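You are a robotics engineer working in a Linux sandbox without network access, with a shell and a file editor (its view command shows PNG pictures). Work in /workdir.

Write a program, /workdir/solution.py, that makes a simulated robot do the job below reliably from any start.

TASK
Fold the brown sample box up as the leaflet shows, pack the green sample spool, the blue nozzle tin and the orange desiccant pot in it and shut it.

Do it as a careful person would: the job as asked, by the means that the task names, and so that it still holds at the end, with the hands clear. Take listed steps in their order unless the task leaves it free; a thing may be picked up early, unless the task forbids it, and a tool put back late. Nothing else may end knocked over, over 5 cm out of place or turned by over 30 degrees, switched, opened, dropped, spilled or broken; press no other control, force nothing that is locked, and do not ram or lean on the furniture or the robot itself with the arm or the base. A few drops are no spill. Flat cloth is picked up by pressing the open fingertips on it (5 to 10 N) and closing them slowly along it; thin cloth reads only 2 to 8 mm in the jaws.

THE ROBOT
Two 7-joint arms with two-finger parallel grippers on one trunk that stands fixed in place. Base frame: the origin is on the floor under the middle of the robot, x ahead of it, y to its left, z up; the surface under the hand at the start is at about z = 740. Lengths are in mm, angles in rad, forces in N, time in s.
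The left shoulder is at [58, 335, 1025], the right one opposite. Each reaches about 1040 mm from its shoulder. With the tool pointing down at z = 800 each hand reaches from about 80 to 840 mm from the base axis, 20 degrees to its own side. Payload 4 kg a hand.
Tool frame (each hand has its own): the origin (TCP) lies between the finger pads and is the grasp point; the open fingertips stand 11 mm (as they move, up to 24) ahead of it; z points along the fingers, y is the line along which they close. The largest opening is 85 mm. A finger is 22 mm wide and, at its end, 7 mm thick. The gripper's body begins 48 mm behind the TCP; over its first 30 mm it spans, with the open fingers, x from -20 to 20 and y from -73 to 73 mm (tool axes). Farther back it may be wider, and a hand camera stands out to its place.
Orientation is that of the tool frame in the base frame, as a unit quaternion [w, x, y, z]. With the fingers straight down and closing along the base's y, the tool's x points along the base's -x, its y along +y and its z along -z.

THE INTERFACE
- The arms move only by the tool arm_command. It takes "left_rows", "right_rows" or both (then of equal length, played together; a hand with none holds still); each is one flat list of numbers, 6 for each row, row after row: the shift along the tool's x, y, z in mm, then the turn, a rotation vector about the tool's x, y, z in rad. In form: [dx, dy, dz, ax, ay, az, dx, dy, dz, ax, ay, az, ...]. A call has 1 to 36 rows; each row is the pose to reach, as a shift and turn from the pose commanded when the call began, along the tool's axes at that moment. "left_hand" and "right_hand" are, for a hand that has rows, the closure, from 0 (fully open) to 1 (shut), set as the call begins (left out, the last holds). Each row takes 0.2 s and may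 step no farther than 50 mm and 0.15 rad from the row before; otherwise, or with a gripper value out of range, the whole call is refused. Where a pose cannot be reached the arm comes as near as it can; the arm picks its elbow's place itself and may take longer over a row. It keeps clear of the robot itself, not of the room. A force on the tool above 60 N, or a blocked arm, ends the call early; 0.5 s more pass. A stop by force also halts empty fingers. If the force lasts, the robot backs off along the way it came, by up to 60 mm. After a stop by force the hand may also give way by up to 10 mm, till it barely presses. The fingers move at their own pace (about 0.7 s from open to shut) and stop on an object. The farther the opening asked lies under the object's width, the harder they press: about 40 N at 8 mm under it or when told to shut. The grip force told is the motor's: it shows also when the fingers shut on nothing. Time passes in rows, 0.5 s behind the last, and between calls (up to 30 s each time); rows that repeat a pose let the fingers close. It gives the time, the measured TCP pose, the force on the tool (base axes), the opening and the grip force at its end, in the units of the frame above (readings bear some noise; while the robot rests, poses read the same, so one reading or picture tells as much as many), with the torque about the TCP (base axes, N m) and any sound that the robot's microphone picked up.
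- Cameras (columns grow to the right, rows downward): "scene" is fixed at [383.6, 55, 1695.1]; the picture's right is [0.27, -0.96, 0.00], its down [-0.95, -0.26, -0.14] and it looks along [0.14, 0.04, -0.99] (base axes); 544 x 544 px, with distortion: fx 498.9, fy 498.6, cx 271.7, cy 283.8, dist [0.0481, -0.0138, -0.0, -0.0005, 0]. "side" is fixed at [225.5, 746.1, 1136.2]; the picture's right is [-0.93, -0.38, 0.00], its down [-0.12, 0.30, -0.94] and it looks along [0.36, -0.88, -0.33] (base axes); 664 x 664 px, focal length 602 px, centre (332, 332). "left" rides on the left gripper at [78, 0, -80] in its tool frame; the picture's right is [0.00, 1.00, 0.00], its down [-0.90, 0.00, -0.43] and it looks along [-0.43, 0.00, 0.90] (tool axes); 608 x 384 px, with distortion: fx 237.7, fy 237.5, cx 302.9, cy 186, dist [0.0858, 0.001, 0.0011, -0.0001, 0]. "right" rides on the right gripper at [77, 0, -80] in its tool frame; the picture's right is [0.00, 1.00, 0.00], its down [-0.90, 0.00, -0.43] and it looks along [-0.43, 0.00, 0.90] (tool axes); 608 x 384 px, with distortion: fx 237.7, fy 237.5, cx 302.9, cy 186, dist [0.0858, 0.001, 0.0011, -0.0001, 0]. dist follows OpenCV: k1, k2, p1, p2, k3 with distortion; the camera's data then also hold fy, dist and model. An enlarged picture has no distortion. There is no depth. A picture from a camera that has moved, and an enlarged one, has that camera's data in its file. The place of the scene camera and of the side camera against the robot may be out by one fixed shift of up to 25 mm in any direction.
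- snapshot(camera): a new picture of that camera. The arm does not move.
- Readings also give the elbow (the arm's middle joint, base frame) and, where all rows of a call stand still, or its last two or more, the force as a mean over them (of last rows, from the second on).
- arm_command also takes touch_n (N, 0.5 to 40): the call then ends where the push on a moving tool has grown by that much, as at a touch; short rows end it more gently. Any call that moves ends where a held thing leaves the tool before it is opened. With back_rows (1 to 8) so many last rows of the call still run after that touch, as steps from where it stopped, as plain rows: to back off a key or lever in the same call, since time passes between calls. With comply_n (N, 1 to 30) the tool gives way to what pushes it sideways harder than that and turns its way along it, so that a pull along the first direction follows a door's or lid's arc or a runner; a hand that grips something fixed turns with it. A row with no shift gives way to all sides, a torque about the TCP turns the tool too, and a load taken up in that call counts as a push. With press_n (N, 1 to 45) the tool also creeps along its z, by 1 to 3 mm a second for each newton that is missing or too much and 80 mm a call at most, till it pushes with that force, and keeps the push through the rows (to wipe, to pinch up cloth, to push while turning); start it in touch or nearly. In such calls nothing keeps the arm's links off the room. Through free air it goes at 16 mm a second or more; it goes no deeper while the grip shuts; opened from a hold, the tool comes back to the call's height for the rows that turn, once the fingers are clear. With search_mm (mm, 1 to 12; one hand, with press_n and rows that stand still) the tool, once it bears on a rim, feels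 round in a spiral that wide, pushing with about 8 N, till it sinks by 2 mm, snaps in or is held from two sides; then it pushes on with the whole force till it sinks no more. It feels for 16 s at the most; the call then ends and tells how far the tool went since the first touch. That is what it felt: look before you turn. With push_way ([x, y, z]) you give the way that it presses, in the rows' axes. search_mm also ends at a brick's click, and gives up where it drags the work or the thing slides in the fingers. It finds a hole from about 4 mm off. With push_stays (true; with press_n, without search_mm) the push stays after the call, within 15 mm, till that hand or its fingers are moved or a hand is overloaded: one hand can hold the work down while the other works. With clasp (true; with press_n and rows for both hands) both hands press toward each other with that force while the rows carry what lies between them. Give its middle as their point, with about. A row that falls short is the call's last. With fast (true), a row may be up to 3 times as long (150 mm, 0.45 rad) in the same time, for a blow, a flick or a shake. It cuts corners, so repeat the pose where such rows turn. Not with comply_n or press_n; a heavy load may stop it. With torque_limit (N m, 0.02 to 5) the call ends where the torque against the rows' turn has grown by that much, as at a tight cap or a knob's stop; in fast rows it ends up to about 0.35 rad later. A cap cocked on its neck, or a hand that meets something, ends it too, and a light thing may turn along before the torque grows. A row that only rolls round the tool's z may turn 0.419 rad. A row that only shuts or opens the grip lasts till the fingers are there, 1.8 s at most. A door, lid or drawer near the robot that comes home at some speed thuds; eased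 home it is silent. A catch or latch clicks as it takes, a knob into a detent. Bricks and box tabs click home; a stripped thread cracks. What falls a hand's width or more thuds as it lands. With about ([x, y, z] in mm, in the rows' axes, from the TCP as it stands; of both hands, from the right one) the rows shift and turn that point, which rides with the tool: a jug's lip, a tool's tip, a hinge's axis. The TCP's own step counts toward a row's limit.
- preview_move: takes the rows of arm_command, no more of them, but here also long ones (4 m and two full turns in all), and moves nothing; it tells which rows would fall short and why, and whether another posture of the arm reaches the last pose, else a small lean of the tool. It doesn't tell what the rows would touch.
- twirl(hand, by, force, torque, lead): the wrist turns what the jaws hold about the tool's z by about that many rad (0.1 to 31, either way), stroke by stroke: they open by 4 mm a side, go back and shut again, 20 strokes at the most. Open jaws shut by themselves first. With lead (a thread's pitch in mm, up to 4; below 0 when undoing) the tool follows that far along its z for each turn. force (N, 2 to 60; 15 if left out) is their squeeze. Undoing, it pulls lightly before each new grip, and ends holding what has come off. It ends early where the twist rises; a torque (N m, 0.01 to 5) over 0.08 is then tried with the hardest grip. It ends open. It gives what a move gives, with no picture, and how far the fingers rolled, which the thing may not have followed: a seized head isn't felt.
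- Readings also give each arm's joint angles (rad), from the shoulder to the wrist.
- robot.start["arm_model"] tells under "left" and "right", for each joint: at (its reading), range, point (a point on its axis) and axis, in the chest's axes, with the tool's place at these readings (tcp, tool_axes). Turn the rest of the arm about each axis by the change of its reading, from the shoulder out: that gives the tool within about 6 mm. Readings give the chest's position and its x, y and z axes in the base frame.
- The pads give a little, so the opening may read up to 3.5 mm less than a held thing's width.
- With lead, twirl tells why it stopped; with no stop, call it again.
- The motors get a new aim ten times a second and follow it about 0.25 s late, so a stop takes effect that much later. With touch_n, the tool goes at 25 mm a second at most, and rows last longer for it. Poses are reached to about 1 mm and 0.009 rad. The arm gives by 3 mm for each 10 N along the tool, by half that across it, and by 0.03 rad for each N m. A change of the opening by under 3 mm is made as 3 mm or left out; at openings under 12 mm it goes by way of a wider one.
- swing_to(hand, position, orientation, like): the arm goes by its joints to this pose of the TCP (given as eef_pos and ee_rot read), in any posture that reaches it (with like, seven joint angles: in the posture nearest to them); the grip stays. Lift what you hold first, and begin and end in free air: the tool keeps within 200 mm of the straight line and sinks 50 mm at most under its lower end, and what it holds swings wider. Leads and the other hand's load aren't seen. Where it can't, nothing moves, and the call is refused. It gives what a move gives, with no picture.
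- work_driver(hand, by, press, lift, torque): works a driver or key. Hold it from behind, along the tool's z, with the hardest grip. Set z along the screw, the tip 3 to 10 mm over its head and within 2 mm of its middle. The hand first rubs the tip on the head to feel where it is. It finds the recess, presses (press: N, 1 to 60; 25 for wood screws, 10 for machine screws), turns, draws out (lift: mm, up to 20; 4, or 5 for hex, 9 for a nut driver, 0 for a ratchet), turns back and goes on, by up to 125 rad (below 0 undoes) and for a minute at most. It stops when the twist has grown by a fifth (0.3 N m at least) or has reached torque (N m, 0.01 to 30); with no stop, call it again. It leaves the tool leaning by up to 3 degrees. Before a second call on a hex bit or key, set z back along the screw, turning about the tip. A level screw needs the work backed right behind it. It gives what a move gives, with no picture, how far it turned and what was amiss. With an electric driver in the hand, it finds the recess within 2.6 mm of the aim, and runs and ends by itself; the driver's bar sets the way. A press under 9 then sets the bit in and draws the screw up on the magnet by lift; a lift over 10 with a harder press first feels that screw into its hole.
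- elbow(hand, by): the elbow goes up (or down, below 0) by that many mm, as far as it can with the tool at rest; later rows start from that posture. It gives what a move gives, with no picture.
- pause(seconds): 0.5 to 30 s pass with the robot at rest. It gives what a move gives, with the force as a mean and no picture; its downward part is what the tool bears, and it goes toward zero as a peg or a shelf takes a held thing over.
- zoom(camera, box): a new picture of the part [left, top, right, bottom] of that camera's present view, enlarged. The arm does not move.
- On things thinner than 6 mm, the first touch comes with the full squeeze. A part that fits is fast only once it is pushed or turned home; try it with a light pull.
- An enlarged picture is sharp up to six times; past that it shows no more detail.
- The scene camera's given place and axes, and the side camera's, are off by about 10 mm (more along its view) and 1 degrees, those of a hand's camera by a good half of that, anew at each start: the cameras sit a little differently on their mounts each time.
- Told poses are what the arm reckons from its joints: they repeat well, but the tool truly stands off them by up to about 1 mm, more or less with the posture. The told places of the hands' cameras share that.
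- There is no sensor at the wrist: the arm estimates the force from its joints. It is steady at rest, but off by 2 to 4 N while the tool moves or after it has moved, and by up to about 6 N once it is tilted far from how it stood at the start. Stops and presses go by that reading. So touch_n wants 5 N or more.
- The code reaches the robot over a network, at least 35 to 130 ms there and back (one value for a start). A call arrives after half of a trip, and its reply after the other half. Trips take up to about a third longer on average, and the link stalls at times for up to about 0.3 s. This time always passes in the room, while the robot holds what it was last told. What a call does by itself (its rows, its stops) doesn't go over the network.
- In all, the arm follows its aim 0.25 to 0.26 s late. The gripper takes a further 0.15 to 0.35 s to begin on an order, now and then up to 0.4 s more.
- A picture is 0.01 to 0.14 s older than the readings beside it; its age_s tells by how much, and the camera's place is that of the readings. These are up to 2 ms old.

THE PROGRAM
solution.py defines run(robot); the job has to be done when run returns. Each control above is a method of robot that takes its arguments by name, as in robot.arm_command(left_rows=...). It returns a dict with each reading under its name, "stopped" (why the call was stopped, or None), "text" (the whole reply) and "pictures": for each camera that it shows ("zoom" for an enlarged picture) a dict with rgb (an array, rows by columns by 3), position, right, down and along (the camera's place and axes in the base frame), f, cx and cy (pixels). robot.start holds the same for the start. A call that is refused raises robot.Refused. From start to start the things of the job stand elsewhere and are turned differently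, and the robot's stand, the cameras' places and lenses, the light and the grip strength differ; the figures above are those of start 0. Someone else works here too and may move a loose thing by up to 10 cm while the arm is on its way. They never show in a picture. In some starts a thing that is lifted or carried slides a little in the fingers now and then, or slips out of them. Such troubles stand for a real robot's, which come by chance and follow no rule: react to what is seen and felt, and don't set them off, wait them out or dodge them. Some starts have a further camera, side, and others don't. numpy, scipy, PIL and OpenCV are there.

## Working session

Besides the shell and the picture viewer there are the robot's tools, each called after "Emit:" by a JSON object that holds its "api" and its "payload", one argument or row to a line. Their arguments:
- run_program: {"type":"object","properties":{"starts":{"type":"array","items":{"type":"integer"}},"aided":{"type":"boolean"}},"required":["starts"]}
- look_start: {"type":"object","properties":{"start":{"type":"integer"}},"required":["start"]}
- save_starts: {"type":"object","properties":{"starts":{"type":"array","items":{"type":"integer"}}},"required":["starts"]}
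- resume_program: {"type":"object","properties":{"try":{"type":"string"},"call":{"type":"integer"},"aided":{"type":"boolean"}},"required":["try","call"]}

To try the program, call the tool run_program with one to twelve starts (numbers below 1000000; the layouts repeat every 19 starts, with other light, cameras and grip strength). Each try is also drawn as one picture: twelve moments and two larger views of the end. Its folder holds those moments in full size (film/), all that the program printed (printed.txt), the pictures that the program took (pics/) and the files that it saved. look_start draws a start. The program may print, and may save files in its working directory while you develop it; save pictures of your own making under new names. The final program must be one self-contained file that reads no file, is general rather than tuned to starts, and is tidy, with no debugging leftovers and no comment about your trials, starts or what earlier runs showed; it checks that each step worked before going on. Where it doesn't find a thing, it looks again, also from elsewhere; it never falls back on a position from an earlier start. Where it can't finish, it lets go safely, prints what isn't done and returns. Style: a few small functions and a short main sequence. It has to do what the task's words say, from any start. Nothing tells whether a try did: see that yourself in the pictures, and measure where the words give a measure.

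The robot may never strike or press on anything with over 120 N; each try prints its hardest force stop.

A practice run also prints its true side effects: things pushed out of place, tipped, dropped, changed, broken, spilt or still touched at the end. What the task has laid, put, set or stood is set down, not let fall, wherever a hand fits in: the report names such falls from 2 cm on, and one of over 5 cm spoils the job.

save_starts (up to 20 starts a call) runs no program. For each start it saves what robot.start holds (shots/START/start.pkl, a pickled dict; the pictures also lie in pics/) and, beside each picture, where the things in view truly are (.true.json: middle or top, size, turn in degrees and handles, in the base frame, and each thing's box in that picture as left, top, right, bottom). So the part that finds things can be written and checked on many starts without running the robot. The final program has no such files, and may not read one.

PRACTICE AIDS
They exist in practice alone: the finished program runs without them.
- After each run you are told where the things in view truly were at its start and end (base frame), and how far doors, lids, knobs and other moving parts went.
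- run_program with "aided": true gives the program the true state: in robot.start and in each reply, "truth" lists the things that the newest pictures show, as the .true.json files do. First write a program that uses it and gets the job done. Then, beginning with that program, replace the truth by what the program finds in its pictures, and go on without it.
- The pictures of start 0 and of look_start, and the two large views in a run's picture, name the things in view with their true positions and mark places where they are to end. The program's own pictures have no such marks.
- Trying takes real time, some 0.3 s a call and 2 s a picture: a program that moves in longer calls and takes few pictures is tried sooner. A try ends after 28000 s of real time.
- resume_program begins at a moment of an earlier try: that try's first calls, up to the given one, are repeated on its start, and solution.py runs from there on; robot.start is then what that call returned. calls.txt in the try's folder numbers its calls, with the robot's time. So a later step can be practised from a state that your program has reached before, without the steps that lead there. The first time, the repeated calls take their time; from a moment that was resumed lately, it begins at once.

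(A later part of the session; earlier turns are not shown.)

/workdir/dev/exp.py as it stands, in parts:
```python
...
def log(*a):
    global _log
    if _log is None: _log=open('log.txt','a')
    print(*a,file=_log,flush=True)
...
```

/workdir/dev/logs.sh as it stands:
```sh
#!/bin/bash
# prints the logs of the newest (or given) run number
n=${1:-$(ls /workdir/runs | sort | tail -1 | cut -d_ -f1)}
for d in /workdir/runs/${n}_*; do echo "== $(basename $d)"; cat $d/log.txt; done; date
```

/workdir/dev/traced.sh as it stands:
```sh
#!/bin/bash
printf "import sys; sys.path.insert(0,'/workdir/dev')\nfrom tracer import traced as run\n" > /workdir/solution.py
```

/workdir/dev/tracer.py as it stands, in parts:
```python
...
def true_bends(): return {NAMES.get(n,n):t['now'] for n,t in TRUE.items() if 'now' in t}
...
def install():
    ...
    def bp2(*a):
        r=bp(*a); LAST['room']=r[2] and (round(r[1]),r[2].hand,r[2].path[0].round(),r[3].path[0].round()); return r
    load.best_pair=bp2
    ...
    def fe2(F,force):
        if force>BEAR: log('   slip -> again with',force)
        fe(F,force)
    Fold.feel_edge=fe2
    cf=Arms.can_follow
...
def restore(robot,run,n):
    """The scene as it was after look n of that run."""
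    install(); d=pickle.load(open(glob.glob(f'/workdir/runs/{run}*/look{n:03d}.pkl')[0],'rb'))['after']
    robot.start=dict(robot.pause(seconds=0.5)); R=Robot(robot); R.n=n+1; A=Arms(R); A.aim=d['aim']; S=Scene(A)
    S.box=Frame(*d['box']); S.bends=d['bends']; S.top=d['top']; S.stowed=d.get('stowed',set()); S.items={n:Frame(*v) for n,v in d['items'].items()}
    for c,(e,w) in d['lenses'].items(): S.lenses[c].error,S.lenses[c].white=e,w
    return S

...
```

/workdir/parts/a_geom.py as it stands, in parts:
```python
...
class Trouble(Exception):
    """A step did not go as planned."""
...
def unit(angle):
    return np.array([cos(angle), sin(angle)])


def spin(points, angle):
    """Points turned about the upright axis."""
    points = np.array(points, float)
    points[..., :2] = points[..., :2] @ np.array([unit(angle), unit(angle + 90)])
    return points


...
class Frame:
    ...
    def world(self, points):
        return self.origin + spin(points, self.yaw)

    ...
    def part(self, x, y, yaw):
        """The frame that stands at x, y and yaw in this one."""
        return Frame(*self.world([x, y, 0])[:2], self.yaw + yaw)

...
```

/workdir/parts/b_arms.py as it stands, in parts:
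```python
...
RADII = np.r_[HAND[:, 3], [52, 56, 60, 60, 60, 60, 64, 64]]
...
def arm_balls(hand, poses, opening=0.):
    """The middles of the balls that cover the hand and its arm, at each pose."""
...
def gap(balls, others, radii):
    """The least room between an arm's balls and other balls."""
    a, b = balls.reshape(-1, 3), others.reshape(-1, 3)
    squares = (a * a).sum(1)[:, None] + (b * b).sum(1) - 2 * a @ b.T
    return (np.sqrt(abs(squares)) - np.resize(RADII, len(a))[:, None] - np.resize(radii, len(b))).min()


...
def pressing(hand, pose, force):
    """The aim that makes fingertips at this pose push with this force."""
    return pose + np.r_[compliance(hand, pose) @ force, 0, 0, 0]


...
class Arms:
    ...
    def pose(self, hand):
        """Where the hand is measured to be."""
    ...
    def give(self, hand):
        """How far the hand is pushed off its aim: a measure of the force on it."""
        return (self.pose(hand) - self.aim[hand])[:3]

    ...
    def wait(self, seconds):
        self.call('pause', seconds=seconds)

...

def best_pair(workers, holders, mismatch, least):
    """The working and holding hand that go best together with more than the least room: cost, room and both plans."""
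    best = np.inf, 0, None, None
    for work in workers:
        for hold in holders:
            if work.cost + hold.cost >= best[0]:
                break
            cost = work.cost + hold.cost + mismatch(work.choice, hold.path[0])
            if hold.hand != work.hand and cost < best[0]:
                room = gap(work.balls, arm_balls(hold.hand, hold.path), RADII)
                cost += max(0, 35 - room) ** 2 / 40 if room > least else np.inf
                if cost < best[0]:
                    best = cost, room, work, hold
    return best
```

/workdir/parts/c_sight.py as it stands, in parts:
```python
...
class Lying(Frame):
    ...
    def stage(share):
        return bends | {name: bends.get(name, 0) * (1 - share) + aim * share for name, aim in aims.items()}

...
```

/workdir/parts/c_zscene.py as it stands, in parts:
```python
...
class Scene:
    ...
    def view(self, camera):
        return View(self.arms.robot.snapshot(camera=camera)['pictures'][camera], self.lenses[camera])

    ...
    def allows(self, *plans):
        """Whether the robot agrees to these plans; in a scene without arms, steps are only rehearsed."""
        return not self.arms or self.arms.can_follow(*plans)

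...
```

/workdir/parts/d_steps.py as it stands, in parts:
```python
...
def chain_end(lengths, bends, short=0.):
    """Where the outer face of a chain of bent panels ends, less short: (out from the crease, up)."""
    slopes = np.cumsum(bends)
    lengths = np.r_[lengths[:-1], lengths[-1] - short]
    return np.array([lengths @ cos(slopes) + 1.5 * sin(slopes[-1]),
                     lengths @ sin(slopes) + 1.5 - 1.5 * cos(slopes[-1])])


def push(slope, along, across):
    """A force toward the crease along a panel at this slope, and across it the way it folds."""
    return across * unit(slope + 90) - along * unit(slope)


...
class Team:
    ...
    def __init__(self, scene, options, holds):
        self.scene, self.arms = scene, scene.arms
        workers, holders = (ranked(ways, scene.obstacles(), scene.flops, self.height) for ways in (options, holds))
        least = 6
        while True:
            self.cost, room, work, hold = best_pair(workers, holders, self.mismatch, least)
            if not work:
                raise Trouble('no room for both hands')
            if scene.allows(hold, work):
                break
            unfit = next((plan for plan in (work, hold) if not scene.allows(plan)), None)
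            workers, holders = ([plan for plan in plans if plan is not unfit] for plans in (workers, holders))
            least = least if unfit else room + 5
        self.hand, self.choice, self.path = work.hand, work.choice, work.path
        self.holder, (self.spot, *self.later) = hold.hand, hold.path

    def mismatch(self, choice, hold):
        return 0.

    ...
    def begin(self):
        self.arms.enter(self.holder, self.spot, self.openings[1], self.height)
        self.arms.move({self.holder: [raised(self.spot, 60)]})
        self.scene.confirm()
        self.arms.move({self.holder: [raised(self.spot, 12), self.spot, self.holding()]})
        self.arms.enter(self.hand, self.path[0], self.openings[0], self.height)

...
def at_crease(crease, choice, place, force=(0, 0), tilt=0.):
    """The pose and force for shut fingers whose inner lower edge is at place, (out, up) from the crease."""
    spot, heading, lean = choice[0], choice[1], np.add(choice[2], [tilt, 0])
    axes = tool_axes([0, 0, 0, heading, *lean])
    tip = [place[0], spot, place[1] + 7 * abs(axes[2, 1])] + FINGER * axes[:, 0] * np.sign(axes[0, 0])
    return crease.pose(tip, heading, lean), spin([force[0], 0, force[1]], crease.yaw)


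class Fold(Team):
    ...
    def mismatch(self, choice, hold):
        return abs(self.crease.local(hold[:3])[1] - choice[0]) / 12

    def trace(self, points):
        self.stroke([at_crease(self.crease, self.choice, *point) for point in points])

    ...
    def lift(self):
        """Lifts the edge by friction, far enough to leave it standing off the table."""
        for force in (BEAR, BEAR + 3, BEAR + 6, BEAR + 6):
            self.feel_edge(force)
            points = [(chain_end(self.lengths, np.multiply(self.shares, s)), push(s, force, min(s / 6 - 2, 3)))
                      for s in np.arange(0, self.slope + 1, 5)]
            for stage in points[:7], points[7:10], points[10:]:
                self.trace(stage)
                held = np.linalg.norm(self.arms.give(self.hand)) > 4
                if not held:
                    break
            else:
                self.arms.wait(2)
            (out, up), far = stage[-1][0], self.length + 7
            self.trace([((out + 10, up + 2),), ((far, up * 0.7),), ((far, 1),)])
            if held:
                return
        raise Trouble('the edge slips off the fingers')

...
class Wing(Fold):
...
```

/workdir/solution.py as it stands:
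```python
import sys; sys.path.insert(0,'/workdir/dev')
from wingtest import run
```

```bash
cd /workdir && python3 - <<'E'
def sub(p,a,b):
    s=open(p).read(); assert s.count(a)==1,(p,a,s.count(a)); open(p,'w').write(s.replace(a,b))
p='parts/b_arms.py'
s=open(p).read()
s=s[:s.index('def best_pair')]+'''def best_pair(workers, holders, mismatch, refused):
    """The cost and the plans of the working and holding hand that go best together, apart from the refused pairs."""
    best = np.inf, None, None
    for work in workers:
        for hold in holders:
            if work.cost + hold.cost >= best[0]:
                break
            cost = work.cost + hold.cost + mismatch(work.choice, hold.path[0])
            cost += sum((0, 2, np.inf)[(work is pair[0]) + (hold is pair[1])] for pair in refused)
            if hold.hand != work.hand and cost < best[0]:
                room = gap(work.balls, arm_balls(hold.hand, hold.path), RADII)
                cost += max(0, 35 - room) ** 2 / 40 if room > 6 else np.inf
                if cost < best[0]:
                    best = cost, work, hold
    return best
'''
open(p,'w').write(s)
p='parts/d_steps.py'
s=open(p).read()
old=s[s.index('        least = 6\n'):s.index('        self.hand, self.choice, self.path = work.hand')]
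sub(p,old,'''        refused = []
        while True:
            self.cost, work, hold = best_pair(workers, holders, self.mismatch, refused)
            if not work or len(refused) == 60:
                raise Trouble('no room for both hands')
            pressed = pressing(hold.hand, hold.path[0], [0, 0, -1.5 * self.weight])
            if scene.allows(hold._replace(path=pressed[None]), work):
                break
            refused.append((work, hold))
''')
s=open(p).read()
old=s[s.index('            for stage in points[:7]'):s.index('            self.trace([((out + 10')]
sub(p,old,'''            for stage in points[:7], points[7:10]:
                self.trace(stage)
                held = np.linalg.norm(self.arms.give(self.hand)) > 4
                if not held:
                    break
            else:
                self.trace(stage := points[10:])
                self.arms.wait(2)
            (out, up), far = stage[-1][0], self.length + 7
''')
sub('dev/tracer.py',"LAST['room']=r[2] and (round(r[1]),r[2].hand,r[2].path[0].round(),r[3].path[0].round())","LAST['room']=r[2] and (round(gap(r[1].balls,arm_balls(r[2].hand,r[2].path),RADII)),)")
sub('dev/tracer.py',"""        fe(F,force)
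""","""        fe(F,force); A=F.arms; p=A.pose(F.hand); LAST['z']=round(p[2]-at_crease(F.crease,F.choice,(F.length,0))[0][2],1)
        if LAST.get('zlog',1): log('   edge z',LAST['z'],'give',spin(A.give(F.hand),-F.crease.yaw),'over' if p[0]<F.scene.top[0,0] else 'on')
""")
E
cat > dev/wingtest.py <<'E'
import tracer
from tracer import *
def run(robot):
    S=restore(robot,'142_start107',227); R=S.arms.robot
    try:
        step=Wing(S,'left'); A=S.arms; log(step.hand,step.choice,step.spot.round(),step.path[0].round(),step.cost,LAST.get('room'),LAST.get('fails'))
        step.begin(); c0=step.crease
        for down in (0,5,9,13,5):
            for force in (15,):
                step.crease=c0; L=step.length
                step.trace([((L+7,10),),((L+7,4),),((L+7,0),(0,-down))]*1); z0=A.pose(step.hand)[2]
                step.trace([((L,0),(-force,-down))]*2); p=A.pose(step.hand)
                miss=(p-at_crease(c0,step.choice,(L,0))[0])[:2]@unit(c0.yaw); step.crease=c0.part(miss,0,0)
                step.trace([((L,0),(-force,-down))]*2); p=A.pose(step.hand)
                log('down',down,'z free',round(z0,1),'z pushing',round(p[2],1),'miss',round(miss,1),'give',spin(A.give(step.hand),-c0.yaw),'lean',p[4:])
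                pts=[(chain_end([L],[s]),push(s,force,min(s/6-2,3))) for s in (0,5,10,13)]
                step.trace(pts); out=[]
                for k in range(8):
                    g=np.linalg.norm(A.give(step.hand)); out.append(round(g)); 
                    if g<4: break
                    A.wait(1)
                new=view(R.r,S.box.world([-100,187,10]),140,'scene'); log('    held',out,'z',round(A.pose(step.hand)[2],1),true_bends()['left wing'])
                step.trace([((L+8,7),),((L+7,1),)]); new=view(R.r,S.box.world([-100,187,10]),140,'scene'); log('    rest',true_bends()['left wing'])
    except Exception: log(traceback.format_exc())
E
```

```text
(no output)
```

Emit:
{"api": "resume_program", "payload": {
  "try": "142_start107",
  "call": 227,
  "aided": true
}}

```text
start 107: the program ran to its end; ended at 532 s after 86 calls; force stops 0; side effects: kit box lid is still touched; picture: runs/147_start107/film.png
truly, at the start (base frame, mm): brown sample box middle [520.0, 80.0, 741.0], turned -94.0 degrees; green sample spool middle [473.0, 338.0, 752.0], turned -23.0 degrees; brown sample box inside top [521.0, 80.0, 743.0], turned -94.0 degrees; blue nozzle tin middle [523.0, -150.0, 750.0], turned -20.0 degrees; orange desiccant pot middle [645.0, -144.0, 754.0], turned -12.0 degrees; brown sample box right side middle [511.0, -32.0, 741.0], turned to 0.0 degrees (shut 90.0, open 0.0); brown sample box right back ear middle [600.0, -38.0, 741.0], turned to 0.0 degrees (shut 90.0, open 0.0); brown sample box right front ear middle [420.0, -25.0, 741.0], turned to -0.0 degrees (shut 90.0, open 0.0); brown sample box right lid wing middle [688.0, -35.0, 741.0], turned to 0.0 degrees (shut 90.0, open 0.0); brown sample box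 back wall middle [609.0, 73.0, 741.0], turned to -0.0 degrees (shut 90.0, open 0.0); brown sample box left front ear middle [437.0, 198.0, 741.0], turned to -0.0 degrees (shut 90.0, open 0.0); brown sample box front wall middle [430.0, 86.0, 741.0], turned to -0.0 degrees (shut 90.0, open 0.0); brown sample box left side middle [528.0, 192.0, 741.0], turned to 0.0 degrees (shut 90.0, open 0.0); brown sample box wall top middle [406.0, 88.0, 741.0], turned to -0.0 degrees (shut 90.0, open 0.0); brown sample box lid middle [693.0, 67.0, 741.0], turned to -0.0 degrees (shut 90.0, open 0.0); brown sample box inner wall middle [383.0, 90.0, 741.0], turned to -0.0 degrees (shut 90.0, open 0.0)
truly, at the end (base frame, mm): brown sample box middle [508.0, -40.0, 742.0], turned -1.0 degrees; green sample spool middle [466.0, -30.0, 755.0], turned 65.0 degrees; brown sample box inside top [509.0, -38.0, 743.0], turned -1.0 degrees; blue nozzle tin middle [560.0, -36.0, 753.0], turned 88.0 degrees; orange desiccant pot middle [518.0, -21.0, 757.0], turned 77.0 degrees; brown sample box left lid wing middle [409.0, 139.0, 743.0], turned to 4.0 degrees (shut 90.0, open 0.0); brown sample box right lid wing middle [613.0, 136.0, 742.0], turned to 0.4 degrees (shut 90.0, open 0.0); brown sample box lid middle [511.0, 134.0, 741.0], turned to 0.1 degrees (shut 90.0, open 0.0); brown sample box lid flap middle [512.0, 215.0, 741.0], turned to 0.2 degrees (shut 90.0, open 0.0); brown sample box back wall middle [510.0, 50.0, 741.0], turned to -0.1 degrees (shut 90.0, open 0.0); brown sample box right back ear middle [577.0, 26.0, 762.0], turned to 88.2 degrees (shut 90.0, open 0.0); brown sample box left back ear middle [441.0, 29.0, 762.0], turned to 83.8 degrees (shut 90.0, open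 0.0); brown sample box right side middle [600.0, -41.0, 762.0], turned to 90.5 degrees (shut 90.0, open 0.0); brown sample box left side middle [417.0, -38.0, 762.0], turned to 90.5 degrees (shut 90.0, open 0.0); brown sample box inner wall middle [508.0, -102.0, 762.0], turned to 87.1 degrees (shut 90.0, open 0.0); brown sample box wall top middle [508.0, -106.0, 782.0], turned to 91.9 degrees (shut 90.0, open 0.0)
truly, parts that move: brown sample box right side turns from 90 (shut) to 0 (open) degrees: 0 at the start, 0 to 90.6 on the way, 90.5 at the end; brown sample box right back ear turns from 90 (shut) to 0 (open) degrees: 0 at the start, 0 to 88.3 on the way, 88.2 at the end; brown sample box right front ear turns from 90 (shut) to 0 (open) degrees: -0 at the start, -0 to -0 on the way, -0 at the end; brown sample box right lid wing turns from 90 (shut) to 0 (open) degrees: 0 at the start, 0 to 0.4 on the way, 0.4 at the end; brown sample box back wall turns from 90 (shut) to 0 (open) degrees: -0 at the start, -0.1 to -0 on the way, -0.1 at the end; brown sample box left front ear turns from 90 (shut) to 0 (open) degrees: -0 at the start, -0 to -0 on the way, -0 at the end; brown sample box front wall turns from 90 (shut) to 0 (open) degrees: -0 at the start, -0 to 89.3 on the way, 89.3 at the end; brown sample box left side turns from 90 (shut) to 0 (open) degrees: 0 at the start, 0 to 90.6 on the way, 90.5 at the end
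```

```bash
cd /workdir && dev/logs.sh; cut -c1-200 runs/147*/previews.txt
```

```text
== 147_start107
left (0, 0, (0, 0)) [578. 145.   4.  90.  -0. -10.] [ 372.  146.    0. -180.    0.    0.] 12.48344796675232 (32,) 1
down 0 z free 0.2 z pushing 0.9 miss 0.6 give [11.3 -0.2 -1.3] lean [ 1.7 -0.2]
    held [11, 11, 11, 11, 11, 11, 11, 11] z 4.9 6.8
    rest 0.5
down 5 z free -2.2 z pushing -1.6 miss 0.3 give [10.7 -0.8 -1.6] lean [ 1.6 -0.2]
    held [11, 11, 11, 11, 11, 11, 11, 11] z 4.6 10.9
    rest -0.0
down 9 z free -3.6 z pushing -2.6 miss 0.1 give [10.  -0.7 -0.9] lean [ 1.4 -0.2]
    held [11, 11, 11, 11, 11, 11, 11, 11] z 4.4 12.1
    rest -0.0
down 13 z free -5.7 z pushing -4.1 miss -0.5 give [ 9.4  0.2 -0.6] lean [ 1.3 -0.1]
    held [11, 11, 11, 10, 10, 10, 10, 10] z 5.2 15.9
    rest 3.8
down 5 z free -2.5 z pushing -1.9 miss -1.0 give [10.6 -0.5 -1.9] lean [ 1.6 -0.2]
    held [11, 11, 11, 11, 11, 11, 11, 11] z 4.8 14.1
    rest 4.0
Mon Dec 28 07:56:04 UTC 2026
229 right hand would fall short: row 10 (row 10: the arm would meet the other arm; short by 18.0 mm and 0.052 rad; another posture of the arm reaches the last pose)
```

```bash
cd /workdir; dev/traced.sh; awk 'length>120{print FILENAME": "FNR}' parts/*.py
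```

```text
(no output)
```

Emit:
{"api": "run_program", "payload": {
  "starts": [200,201,202,203,204,205,206,207,208,209],
  "aided": true
}}

```text
start 200: the program ran to its end; ended at 689 s after 345 calls; force stops 0; side effects: none; picture: runs/148_start200/film.png
truly, at the start (base frame, mm): brown sample box middle [417.0, 4.0, 741.0], turned -88.0 degrees; green sample spool middle [490.0, 235.0, 752.0], turned 70.0 degrees; brown sample box inside top [419.0, 4.0, 743.0], turned -88.0 degrees; blue nozzle tin middle [339.0, -200.0, 750.0], turned 106.0 degrees; orange desiccant pot middle [449.0, -205.0, 754.0], turned -25.0 degrees; brown sample box right back ear middle [510.0, -105.0, 741.0], turned to 0.0 degrees (shut 90.0, open 0.0); brown sample box right lid wing middle [597.0, -92.0, 741.0], turned to 0.0 degrees (shut 90.0, open 0.0); brown sample box right side middle [421.0, -108.0, 741.0], turned to 0.0 degrees (shut 90.0, open 0.0); brown sample box left back ear middle [502.0, 119.0, 741.0], turned to 0.0 degrees (shut 90.0, open 0.0); brown sample box left side middle [413.0, 116.0, 741.0], turned to 0.0 degrees (shut 90.0, open 0.0); brown sample box left lid wing middle [590.0, 112.0, 741.0], turned to 0.0 degrees (shut 90.0, open 0.0); brown sample box right front ear middle [329.0, -111.0, 741.0], turned to -0.0 degrees (shut 90.0, open 0.0); brown sample box back wall middle [507.0, 7.0, 741.0], turned to -0.0 degrees (shut 90.0, open 0.0); brown sample box left front ear middle [322.0, 113.0, 741.0], turned to -0.0 degrees (shut 90.0, open 0.0); brown sample box lid middle [591.0, 10.0, 741.0], turned to -0.0 degrees (shut 90.0, open 0.0); planet carrier middle [569.0, -546.0, 758.0], turned -81.0 degrees
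truly, at the end (base frame, mm): brown sample box middle [487.0, -42.0, 741.0], turned 1.0 degrees; green sample spool middle [442.0, -33.0, 755.0], turned 159.0 degrees; brown sample box inside top [487.0, -40.0, 743.0], turned 1.0 degrees; blue nozzle tin middle [538.0, -35.0, 753.0], turned -89.0 degrees; orange desiccant pot middle [495.0, -20.0, 757.0], turned 65.0 degrees; yellow cloth middle [513.0, 529.0, 758.0], its own corners [[441.0, 599.0, 743.0], [511.0, 522.0, 743.0], [638.0, 484.0, 743.0], [444.0, 516.0, 743.0]], 25% lying open; brown sample box left front ear middle [422.0, -109.0, 762.0], turned to 89.5 degrees (shut 90.0, open 0.0); brown sample box wall top middle [488.0, -108.0, 782.0], turned to 92.2 degrees (shut 90.0, open 0.0); brown sample box front wall middle [488.0, -111.0, 762.0], turned to 89.3 degrees (shut 90.0, open 0.0); ring gear middle [529.0, -672.0, 754.0], turned -108.0 degrees; brown sample box inner wall middle [488.0, -104.0, 762.0], turned to 86.8 degrees (shut 90.0, open 0.0); brown sample box lid flap middle [487.0, -100.0, 765.0], turned to 85.8 degrees (shut 90.0, open 0.0); brown sample box right front ear middle [553.0, -107.0, 762.0], turned to 89.5 degrees (shut 90.0, open 0.0); brown sample box left side middle [395.0, -43.0, 762.0], turned to 89.8 degrees (shut 90.0, open 0.0); brown sample box left lid wing middle [400.0, -38.0, 767.0], turned to 89.8 degrees (shut 90.0, open 0.0); brown sample box lid middle [487.0, -35.0, 782.0], turned to 93.6 degrees (shut 90.0, open 0.0)
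truly, parts that move: brown sample box right back ear turns from 90 (shut) to 0 (open) degrees: 0 at the start, -55.3 to 146.4 on the way, 89.3 at the end; brown sample box right lid wing turns from 90 (shut) to 0 (open) degrees: 0 at the start, 0 to 163.9 on the way, 96.1 at the end; brown sample box right side turns from 90 (shut) to 0 (open) degrees: 0 at the start, 0 to 153.5 on the way, 90.2 at the end; brown sample box left back ear turns from 90 (shut) to 0 (open) degrees: 0 at the start, -56 to 148.5 on the way, 89.3 at the end; brown sample box left side turns from 90 (shut) to 0 (open) degrees: 0 at the start, 0 to 153.7 on the way, 89.8 at the end; brown sample box left lid wing turns from 90 (shut) to 0 (open) degrees: 0 at the start, -0.1 to 156.3 on the way, 89.8 at the end; brown sample box right front ear turns from 90 (shut) to 0 (open) degrees: -0 at the start, -55.3 to 146.9 on the way, 89.5 at the end; brown sample box back wall turns from 90 (shut) to 0 (open) degrees: -0 at the start, -0.5 to 90.7 on the way, 86.9 at the end

start 201: the program ran to its end; ended at 673 s after 341 calls; force stops 0; side effects: none; picture: runs/148_start201/film.png
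truly, at the start (base frame, mm): brown sample box middle [530.0, -15.0, 741.0], turned -107.0 degrees; green sample spool middle [443.0, 282.0, 752.0], turned -112.0 degrees; brown sample box inside top [532.0, -15.0, 743.0], turned -107.0 degrees; blue nozzle tin middle [447.0, -209.0, 750.0], turned 177.0 degrees; orange desiccant pot middle [569.0, -226.0, 754.0], turned 66.0 degrees; brown sample box left front ear middle [475.0, 119.0, 741.0], turned to -0.0 degrees (shut 90.0, open 0.0); brown sample box left side middle [563.0, 93.0, 741.0], turned to 0.0 degrees (shut 90.0, open 0.0); brown sample box right side middle [497.0, -122.0, 741.0], turned to 0.0 degrees (shut 90.0, open 0.0); brown sample box right back ear middle [583.0, -148.0, 741.0], turned to 0.0 degrees (shut 90.0, open 0.0); brown sample box left back ear middle [648.0, 66.0, 741.0], turned to 0.0 degrees (shut 90.0, open 0.0); brown sample box right front ear middle [410.0, -95.0, 741.0], turned to -0.0 degrees (shut 90.0, open 0.0); brown sample box front wall middle [444.0, 11.0, 741.0], turned to -0.0 degrees (shut 90.0, open 0.0); brown sample box wall top middle [421.0, 18.0, 741.0], turned to -0.0 degrees (shut 90.0, open 0.0); brown sample box inner wall middle [399.0, 25.0, 741.0], turned to 0.0 degrees (shut 90.0, open 0.0); brown sample box right lid wing middle [670.0, -164.0, 741.0], turned to 0.0 degrees (shut 90.0, open 0.0); brown sample box back wall middle [616.0, -41.0, 741.0], turned to -0.0 degrees (shut 90.0, open 0.0)
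truly, at the end (base frame, mm): brown sample box middle [492.0, -44.0, 741.0], turned 1.0 degrees; green sample spool middle [448.0, -32.0, 755.0], turned -54.0 degrees; brown sample box inside top [492.0, -43.0, 743.0], turned 1.0 degrees; blue nozzle tin middle [543.0, -36.0, 753.0], turned -92.0 degrees; orange desiccant pot middle [500.0, -21.0, 757.0], turned 170.0 degrees; brown sample box left front ear middle [427.0, -111.0, 762.0], turned to 89.5 degrees (shut 90.0, open 0.0); yellow cloth middle [612.0, 529.0, 758.0], its own corners [[541.0, 600.0, 743.0], [611.0, 522.0, 743.0], [737.0, 484.0, 743.0], [544.0, 516.0, 743.0]], 25% lying open; brown sample box wall top middle [493.0, -110.0, 782.0], turned to 91.4 degrees (shut 90.0, open 0.0); brown sample box front wall middle [493.0, -114.0, 762.0], turned to 89.3 degrees (shut 90.0, open 0.0); brown sample box inner wall middle [493.0, -107.0, 762.0], turned to 87.7 degrees (shut 90.0, open 0.0); brown sample box lid flap middle [493.0, -102.0, 764.0], turned to 85.2 degrees (shut 90.0, open 0.0); brown sample box left side middle [401.0, -46.0, 762.0], turned to 89.7 degrees (shut 90.0, open 0.0); brown sample box right front ear middle [559.0, -109.0, 762.0], turned to 89.5 degrees (shut 90.0, open 0.0); brown sample box left lid wing middle [405.0, -41.0, 766.0], turned to 89.2 degrees (shut 90.0, open 0.0); planet carrier middle [669.0, -546.0, 758.0], turned -81.0 degrees; brown sample box lid middle [492.0, -37.0, 781.0], turned to 94.2 degrees (shut 90.0, open 0.0)
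truly, parts that move: brown sample box left front ear turns from 90 (shut) to 0 (open) degrees: -0 at the start, -50.9 to 147.8 on the way, 89.5 at the end; brown sample box left side turns from 90 (shut) to 0 (open) degrees: 0 at the start, 0 to 152.3 on the way, 89.7 at the end; brown sample box right side turns from 90 (shut) to 0 (open) degrees: 0 at the start, 0 to 153.1 on the way, 90 at the end; brown sample box right back ear turns from 90 (shut) to 0 (open) degrees: 0 at the start, -53.8 to 147.9 on the way, 89.3 at the end; brown sample box left back ear turns from 90 (shut) to 0 (open) degrees: 0 at the start, -50.9 to 143.4 on the way, 89.3 at the end; brown sample box right front ear turns from 90 (shut) to 0 (open) degrees: -0 at the start, -53.8 to 148.4 on the way, 89.5 at the end; brown sample box front wall turns from 90 (shut) to 0 (open) degrees: -0 at the start, -0.1 to 90.7 on the way, 89.3 at the end; brown sample box wall top turns from 90 (shut) to 0 (open) degrees: -0 at the start, -0 to 97.3 on the way, 91.4 at the end

start 202: the program ran to its end; ended at 657 s after 327 calls; force stops 0; side effects: none; picture: runs/148_start202/film.png
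truly, at the start (base frame, mm): brown sample box middle [520.0, 80.0, 741.0], turned -94.0 degrees; green sample spool middle [473.0, 338.0, 752.0], turned -23.0 degrees; brown sample box inside top [521.0, 79.0, 743.0], turned -94.0 degrees; blue nozzle tin middle [523.0, -150.0, 750.0], turned -20.0 degrees; orange desiccant pot middle [644.0, -144.0, 754.0], turned -12.0 degrees; brown sample box left side middle [528.0, 191.0, 741.0], turned to 0.0 degrees (shut 90.0, open 0.0); brown sample box left back ear middle [617.0, 185.0, 741.0], turned to 0.0 degrees (shut 90.0, open 0.0); brown sample box left front ear middle [437.0, 198.0, 741.0], turned to -0.0 degrees (shut 90.0, open 0.0); brown sample box left lid wing middle [704.0, 169.0, 741.0], turned to 0.0 degrees (shut 90.0, open 0.0); brown sample box right front ear middle [420.0, -25.0, 741.0], turned to -0.0 degrees (shut 90.0, open 0.0); brown sample box right side middle [511.0, -32.0, 741.0], turned to 0.0 degrees (shut 90.0, open 0.0); brown sample box back wall middle [609.0, 73.0, 741.0], turned to -0.0 degrees (shut 90.0, open 0.0); brown sample box front wall middle [430.0, 86.0, 741.0], turned to -0.0 degrees (shut 90.0, open 0.0); brown sample box right back ear middle [600.0, -39.0, 741.0], turned to 0.0 degrees (shut 90.0, open 0.0); brown sample box wall top middle [406.0, 88.0, 741.0], turned to -0.0 degrees (shut 90.0, open 0.0); brown sample box inner wall middle [383.0, 90.0, 741.0], turned to -0.0 degrees (shut 90.0, open 0.0)
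truly, at the end (base frame, mm): brown sample box middle [515.0, -41.0, 741.0], turned 1.0 degrees; green sample spool middle [469.0, -31.0, 755.0], turned 66.0 degrees; brown sample box inside top [515.0, -39.0, 743.0], turned 1.0 degrees; blue nozzle tin middle [566.0, -34.0, 753.0], turned 90.0 degrees; orange desiccant pot middle [522.0, -19.0, 757.0], turned 93.0 degrees; brown sample box left front ear middle [450.0, -108.0, 762.0], turned to 89.5 degrees (shut 90.0, open 0.0); brown sample box wall top middle [516.0, -107.0, 782.0], turned to 92.0 degrees (shut 90.0, open 0.0); brown sample box front wall middle [516.0, -110.0, 762.0], turned to 89.3 degrees (shut 90.0, open 0.0); brown sample box inner wall middle [516.0, -103.0, 762.0], turned to 87.0 degrees (shut 90.0, open 0.0); brown sample box lid flap middle [516.0, -99.0, 764.0], turned to 85.4 degrees (shut 90.0, open 0.0); brown sample box left side middle [424.0, -42.0, 762.0], turned to 89.8 degrees (shut 90.0, open 0.0); brown sample box left lid wing middle [428.0, -37.0, 766.0], turned to 89.9 degrees (shut 90.0, open 0.0); yellow cloth middle [663.0, 579.0, 758.0], its own corners [[591.0, 649.0, 743.0], [661.0, 572.0, 743.0], [788.0, 534.0, 743.0], [594.0, 566.0, 743.0]], 25% lying open; brown sample box right front ear middle [582.0, -106.0, 762.0], turned to 89.5 degrees (shut 90.0, open 0.0); ring gear middle [679.0, -622.0, 754.0], turned -108.0 degrees; planet carrier middle [719.0, -496.0, 758.0], turned -81.0 degrees
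truly, parts that move: brown sample box left side turns from 90 (shut) to 0 (open) degrees: 0 at the start, 0 to 154.5 on the way, 89.8 at the end; brown sample box left back ear turns from 90 (shut) to 0 (open) degrees: 0 at the start, -58.7 to 145.6 on the way, 89.3 at the end; brown sample box left front ear turns from 90 (shut) to 0 (open) degrees: -0 at the start, -58.8 to 143 on the way, 89.5 at the end; brown sample box left lid wing turns from 90 (shut) to 0 (open) degrees: 0 at the start, -0.1 to 156 on the way, 89.9 at the end; brown sample box right front ear turns from 90 (shut) to 0 (open) degrees: -0 at the start, -58.1 to 149.5 on the way, 89.5 at the end; brown sample box right side turns from 90 (shut) to 0 (open) degrees: 0 at the start, 0 to 154.3 on the way, 90.4 at the end; brown sample box back wall turns from 90 (shut) to 0 (open) degrees: -0 at the start, -0.6 to 90.7 on the way, 86.9 at the end; brown sample box front wall turns from 90 (shut) to 0 (open) degrees: -0 at the start, -0.1 to 90.6 on the way, 89.3 at the end

start 203: the program ran to its end; ended at 734 s after 355 calls; force stops 0; side effects: none; picture: runs/148_start203/film.png
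truly, at the start (base frame, mm): brown sample box middle [610.0, 81.0, 741.0], turned 90.0 degrees; green sample spool middle [614.0, 296.0, 752.0], turned -156.0 degrees; brown sample box inside top [609.0, 81.0, 743.0], turned 90.0 degrees; blue nozzle tin middle [452.0, -97.0, 750.0], turned -45.0 degrees; orange desiccant pot middle [634.0, -103.0, 754.0], turned 87.0 degrees; brown sample box left back ear middle [521.0, -31.0, 741.0], turned to 0.0 degrees (shut 90.0, open 0.0); brown sample box right back ear middle [522.0, 193.0, 741.0], turned to 0.0 degrees (shut 90.0, open 0.0); brown sample box left lid wing middle [433.0, -21.0, 741.0], turned to 0.0 degrees (shut 90.0, open 0.0); brown sample box right lid wing middle [434.0, 184.0, 741.0], turned to 0.0 degrees (shut 90.0, open 0.0); brown sample box left side middle [610.0, -32.0, 741.0], turned to 0.0 degrees (shut 90.0, open 0.0); brown sample box right side middle [611.0, 193.0, 741.0], turned to 0.0 degrees (shut 90.0, open 0.0); brown sample box back wall middle [521.0, 81.0, 741.0], turned to -0.0 degrees (shut 90.0, open 0.0); brown sample box lid middle [436.0, 81.0, 741.0], turned to -0.0 degrees (shut 90.0, open 0.0); brown sample box left front ear middle [701.0, -32.0, 741.0], turned to -0.0 degrees (shut 90.0, open 0.0); brown sample box lid flap middle [356.0, 82.0, 741.0], turned to -0.0 degrees (shut 90.0, open 0.0); brown sample box right front ear middle [702.0, 192.0, 741.0], turned to -0.0 degrees (shut 90.0, open 0.0)
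truly, at the end (base frame, mm): brown sample box middle [491.0, -44.0, 741.0], turned 0.0 degrees; green sample spool middle [448.0, -38.0, 755.0], turned 100.0 degrees; brown sample box inside top [491.0, -42.0, 743.0], turned 0.0 degrees; blue nozzle tin middle [540.0, -39.0, 753.0], turned -90.0 degrees; orange desiccant pot middle [497.0, -25.0, 757.0], turned -3.0 degrees; brown sample box left front ear middle [425.0, -110.0, 762.0], turned to 89.5 degrees (shut 90.0, open 0.0); brown sample box wall top middle [491.0, -110.0, 782.0], turned to 92.3 degrees (shut 90.0, open 0.0); brown sample box front wall middle [491.0, -113.0, 762.0], turned to 89.3 degrees (shut 90.0, open 0.0); ring gear middle [629.0, -572.0, 754.0], turned -108.0 degrees; brown sample box inner wall middle [491.0, -106.0, 762.0], turned to 86.7 degrees (shut 90.0, open 0.0); brown sample box lid flap middle [491.0, -102.0, 765.0], turned to 85.7 degrees (shut 90.0, open 0.0); planet carrier middle [669.0, -446.0, 758.0], turned -81.0 degrees; brown sample box right front ear middle [557.0, -110.0, 762.0], turned to 89.5 degrees (shut 90.0, open 0.0); yellow cloth middle [613.0, 629.0, 758.0], its own corners [[541.0, 699.0, 743.0], [611.0, 622.0, 743.0], [738.0, 584.0, 743.0], [544.0, 616.0, 743.0]], 25% lying open; brown sample box left side middle [399.0, -44.0, 762.0], turned to 89.8 degrees (shut 90.0, open 0.0); brown sample box left lid wing middle [404.0, -40.0, 766.0], turned to 90.2 degrees (shut 90.0, open 0.0)
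truly, parts that move: brown sample box left back ear turns from 90 (shut) to 0 (open) degrees: 0 at the start, -57.3 to 147.3 on the way, 89.3 at the end; brown sample box right back ear turns from 90 (shut) to 0 (open) degrees: 0 at the start, -58.2 to 149.2 on the way, 89.3 at the end; brown sample box left lid wing turns from 90 (shut) to 0 (open) degrees: 0 at the start, 0 to 156.3 on the way, 90.2 at the end; brown sample box right lid wing turns from 90 (shut) to 0 (open) degrees: 0 at the start, 0 to 164.8 on the way, 96.6 at the end; brown sample box left side turns from 90 (shut) to 0 (open) degrees: 0 at the start, 0 to 154.1 on the way, 89.8 at the end; brown sample box right side turns from 90 (shut) to 0 (open) degrees: 0 at the start, 0 to 154.4 on the way, 90.1 at the end; brown sample box back wall turns from 90 (shut) to 0 (open) degrees: -0 at the start, -1.1 to 90.7 on the way, 87 at the end; brown sample box lid turns from 90 (shut) to 0 (open) degrees: -0 at the start, -4.3 to 93.7 on the way, 93.7 at the end

start 204: the program ran to its end; ended at 814 s after 416 calls; force stops 0; side effects: none; picture: runs/148_start204/film.png
truly, at the start (base frame, mm): brown sample box middle [509.0, 13.0, 741.0], turned -95.0 degrees; green sample spool middle [618.0, 219.0, 752.0], turned 55.0 degrees; brown sample box inside top [511.0, 13.0, 743.0], turned -95.0 degrees; blue nozzle tin middle [605.0, -210.0, 750.0], turned 27.0 degrees; orange desiccant pot middle [648.0, -140.0, 754.0], turned 178.0 degrees; brown sample box right side middle [499.0, -98.0, 741.0], turned to 0.0 degrees (shut 90.0, open 0.0); brown sample box right back ear middle [588.0, -106.0, 741.0], turned to 0.0 degrees (shut 90.0, open 0.0); brown sample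 box left front ear middle [428.0, 133.0, 741.0], turned to -0.0 degrees (shut 90.0, open 0.0); brown sample box right front ear middle [408.0, -90.0, 741.0], turned to -0.0 degrees (shut 90.0, open 0.0); brown sample box left side middle [519.0, 125.0, 741.0], turned to 0.0 degrees (shut 90.0, open 0.0); brown sample box front wall middle [420.0, 21.0, 741.0], turned to -0.0 degrees (shut 90.0, open 0.0); brown sample box wall top middle [396.0, 24.0, 741.0], turned to -0.0 degrees (shut 90.0, open 0.0); brown sample box inner wall middle [372.0, 26.0, 741.0], turned to -0.0 degrees (shut 90.0, open 0.0); brown sample box right lid wing middle [676.0, -105.0, 741.0], turned to 0.0 degrees (shut 90.0, open 0.0); brown sample box left back ear middle [608.0, 117.0, 741.0], turned to 0.0 degrees (shut 90.0, open 0.0); brown sample box back wall middle [598.0, 5.0, 741.0], turned to -0.0 degrees (shut 90.0, open 0.0)
truly, at the end (base frame, mm): brown sample box middle [487.0, -45.0, 741.0], turned 2.0 degrees; green sample spool middle [441.0, -38.0, 755.0], turned 145.0 degrees; brown sample box inside top [487.0, -43.0, 743.0], turned 2.0 degrees; blue nozzle tin middle [539.0, -38.0, 753.0], turned 91.0 degrees; orange desiccant pot middle [493.0, -24.0, 757.0], turned -77.0 degrees; brown sample box left front ear middle [423.0, -113.0, 762.0], turned to 89.5 degrees (shut 90.0, open 0.0); yellow cloth middle [612.0, 529.0, 758.0], its own corners [[541.0, 600.0, 743.0], [611.0, 522.0, 743.0], [737.0, 484.0, 743.0], [544.0, 516.0, 743.0]], 25% lying open; brown sample box wall top middle [489.0, -111.0, 783.0], turned to 90.1 degrees (shut 90.0, open 0.0); brown sample box front wall middle [489.0, -114.0, 762.0], turned to 89.3 degrees (shut 90.0, open 0.0); brown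 sample box inner wall middle [489.0, -107.0, 762.0], turned to 88.9 degrees (shut 90.0, open 0.0); brown sample box lid flap middle [489.0, -103.0, 765.0], turned to 85.6 degrees (shut 90.0, open 0.0); brown sample box left side middle [396.0, -48.0, 762.0], turned to 90.5 degrees (shut 90.0, open 0.0); brown sample box right front ear middle [555.0, -109.0, 762.0], turned to 89.5 degrees (shut 90.0, open 0.0); brown sample box left lid wing middle [400.0, -43.0, 766.0], turned to 89.2 degrees (shut 90.0, open 0.0); planet carrier middle [669.0, -546.0, 758.0], turned -81.0 degrees; brown sample box lid middle [487.0, -38.0, 782.0], turned to 93.8 degrees (shut 90.0, open 0.0)
truly, parts that move: brown sample box right side turns from 90 (shut) to 0 (open) degrees: 0 at the start, 0 to 152.4 on the way, 90 at the end; brown sample box right back ear turns from 90 (shut) to 0 (open) degrees: 0 at the start, -51.5 to 151 on the way, 89.3 at the end; brown sample box left front ear turns from 90 (shut) to 0 (open) degrees: -0 at the start, -55.1 to 140.5 on the way, 89.5 at the end; brown sample box right front ear turns from 90 (shut) to 0 (open) degrees: -0 at the start, -51.5 to 144.8 on the way, 89.5 at the end; brown sample box left side turns from 90 (shut) to 0 (open) degrees: 0 at the start, 0 to 153.4 on the way, 90.5 at the end; brown sample box front wall turns from 90 (shut) to 0 (open) degrees: -0 at the start, -0.1 to 90.9 on the way, 89.3 at the end; brown sample box wall top turns from 90 (shut) to 0 (open) degrees: -0 at the start, -0.7 to 98.3 on the way, 90.1 at the end; brown sample box inner wall turns from 90 (shut) to 0 (open) degrees: -0 at the start, -0.9 to 108.8 on the way, 88.9 at the end

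start 205: the program ran to its end; ended at 669 s after 329 calls; force stops 0; side effects: none; picture: runs/148_start205/film.png
truly, at the start (base frame, mm): brown sample box middle [565.0, 90.0, 741.0], turned -135.0 degrees; green sample spool middle [474.0, 269.0, 752.0], turned 9.0 degrees; brown sample box inside top [566.0, 89.0, 743.0], turned -135.0 degrees; blue nozzle tin middle [711.0, -202.0, 750.0], turned 46.0 degrees; orange desiccant pot middle [520.0, -159.0, 754.0], turned 2.0 degrees; brown sample box inner wall middle [468.0, 187.0, 741.0], turned to 0.0 degrees (shut 90.0, open 0.0); brown sample box wall top middle [485.0, 170.0, 741.0], turned to -0.0 degrees (shut 90.0, open 0.0); brown sample box front wall middle [502.0, 153.0, 741.0], turned to -0.0 degrees (shut 90.0, open 0.0); brown sample box right front ear middle [421.0, 75.0, 741.0], turned to -0.0 degrees (shut 90.0, open 0.0); brown sample box right back ear middle [549.0, -52.0, 741.0], turned to 0.0 degrees (shut 90.0, open 0.0); brown sample box right side middle [486.0, 11.0, 741.0], turned to 0.0 degrees (shut 90.0, open 0.0); brown sample box left front ear middle [580.0, 233.0, 741.0], turned to -0.0 degrees (shut 90.0, open 0.0); brown sample box right lid wing middle [618.0, -108.0, 741.0], turned to 0.0 degrees (shut 90.0, open 0.0); brown sample box left side middle [645.0, 169.0, 741.0], turned to 0.0 degrees (shut 90.0, open 0.0); brown sample box back wall middle [629.0, 26.0, 741.0], turned to -0.0 degrees (shut 90.0, open 0.0); brown sample box lid middle [688.0, -34.0, 741.0], turned to 0.0 degrees (shut 90.0, open 0.0)
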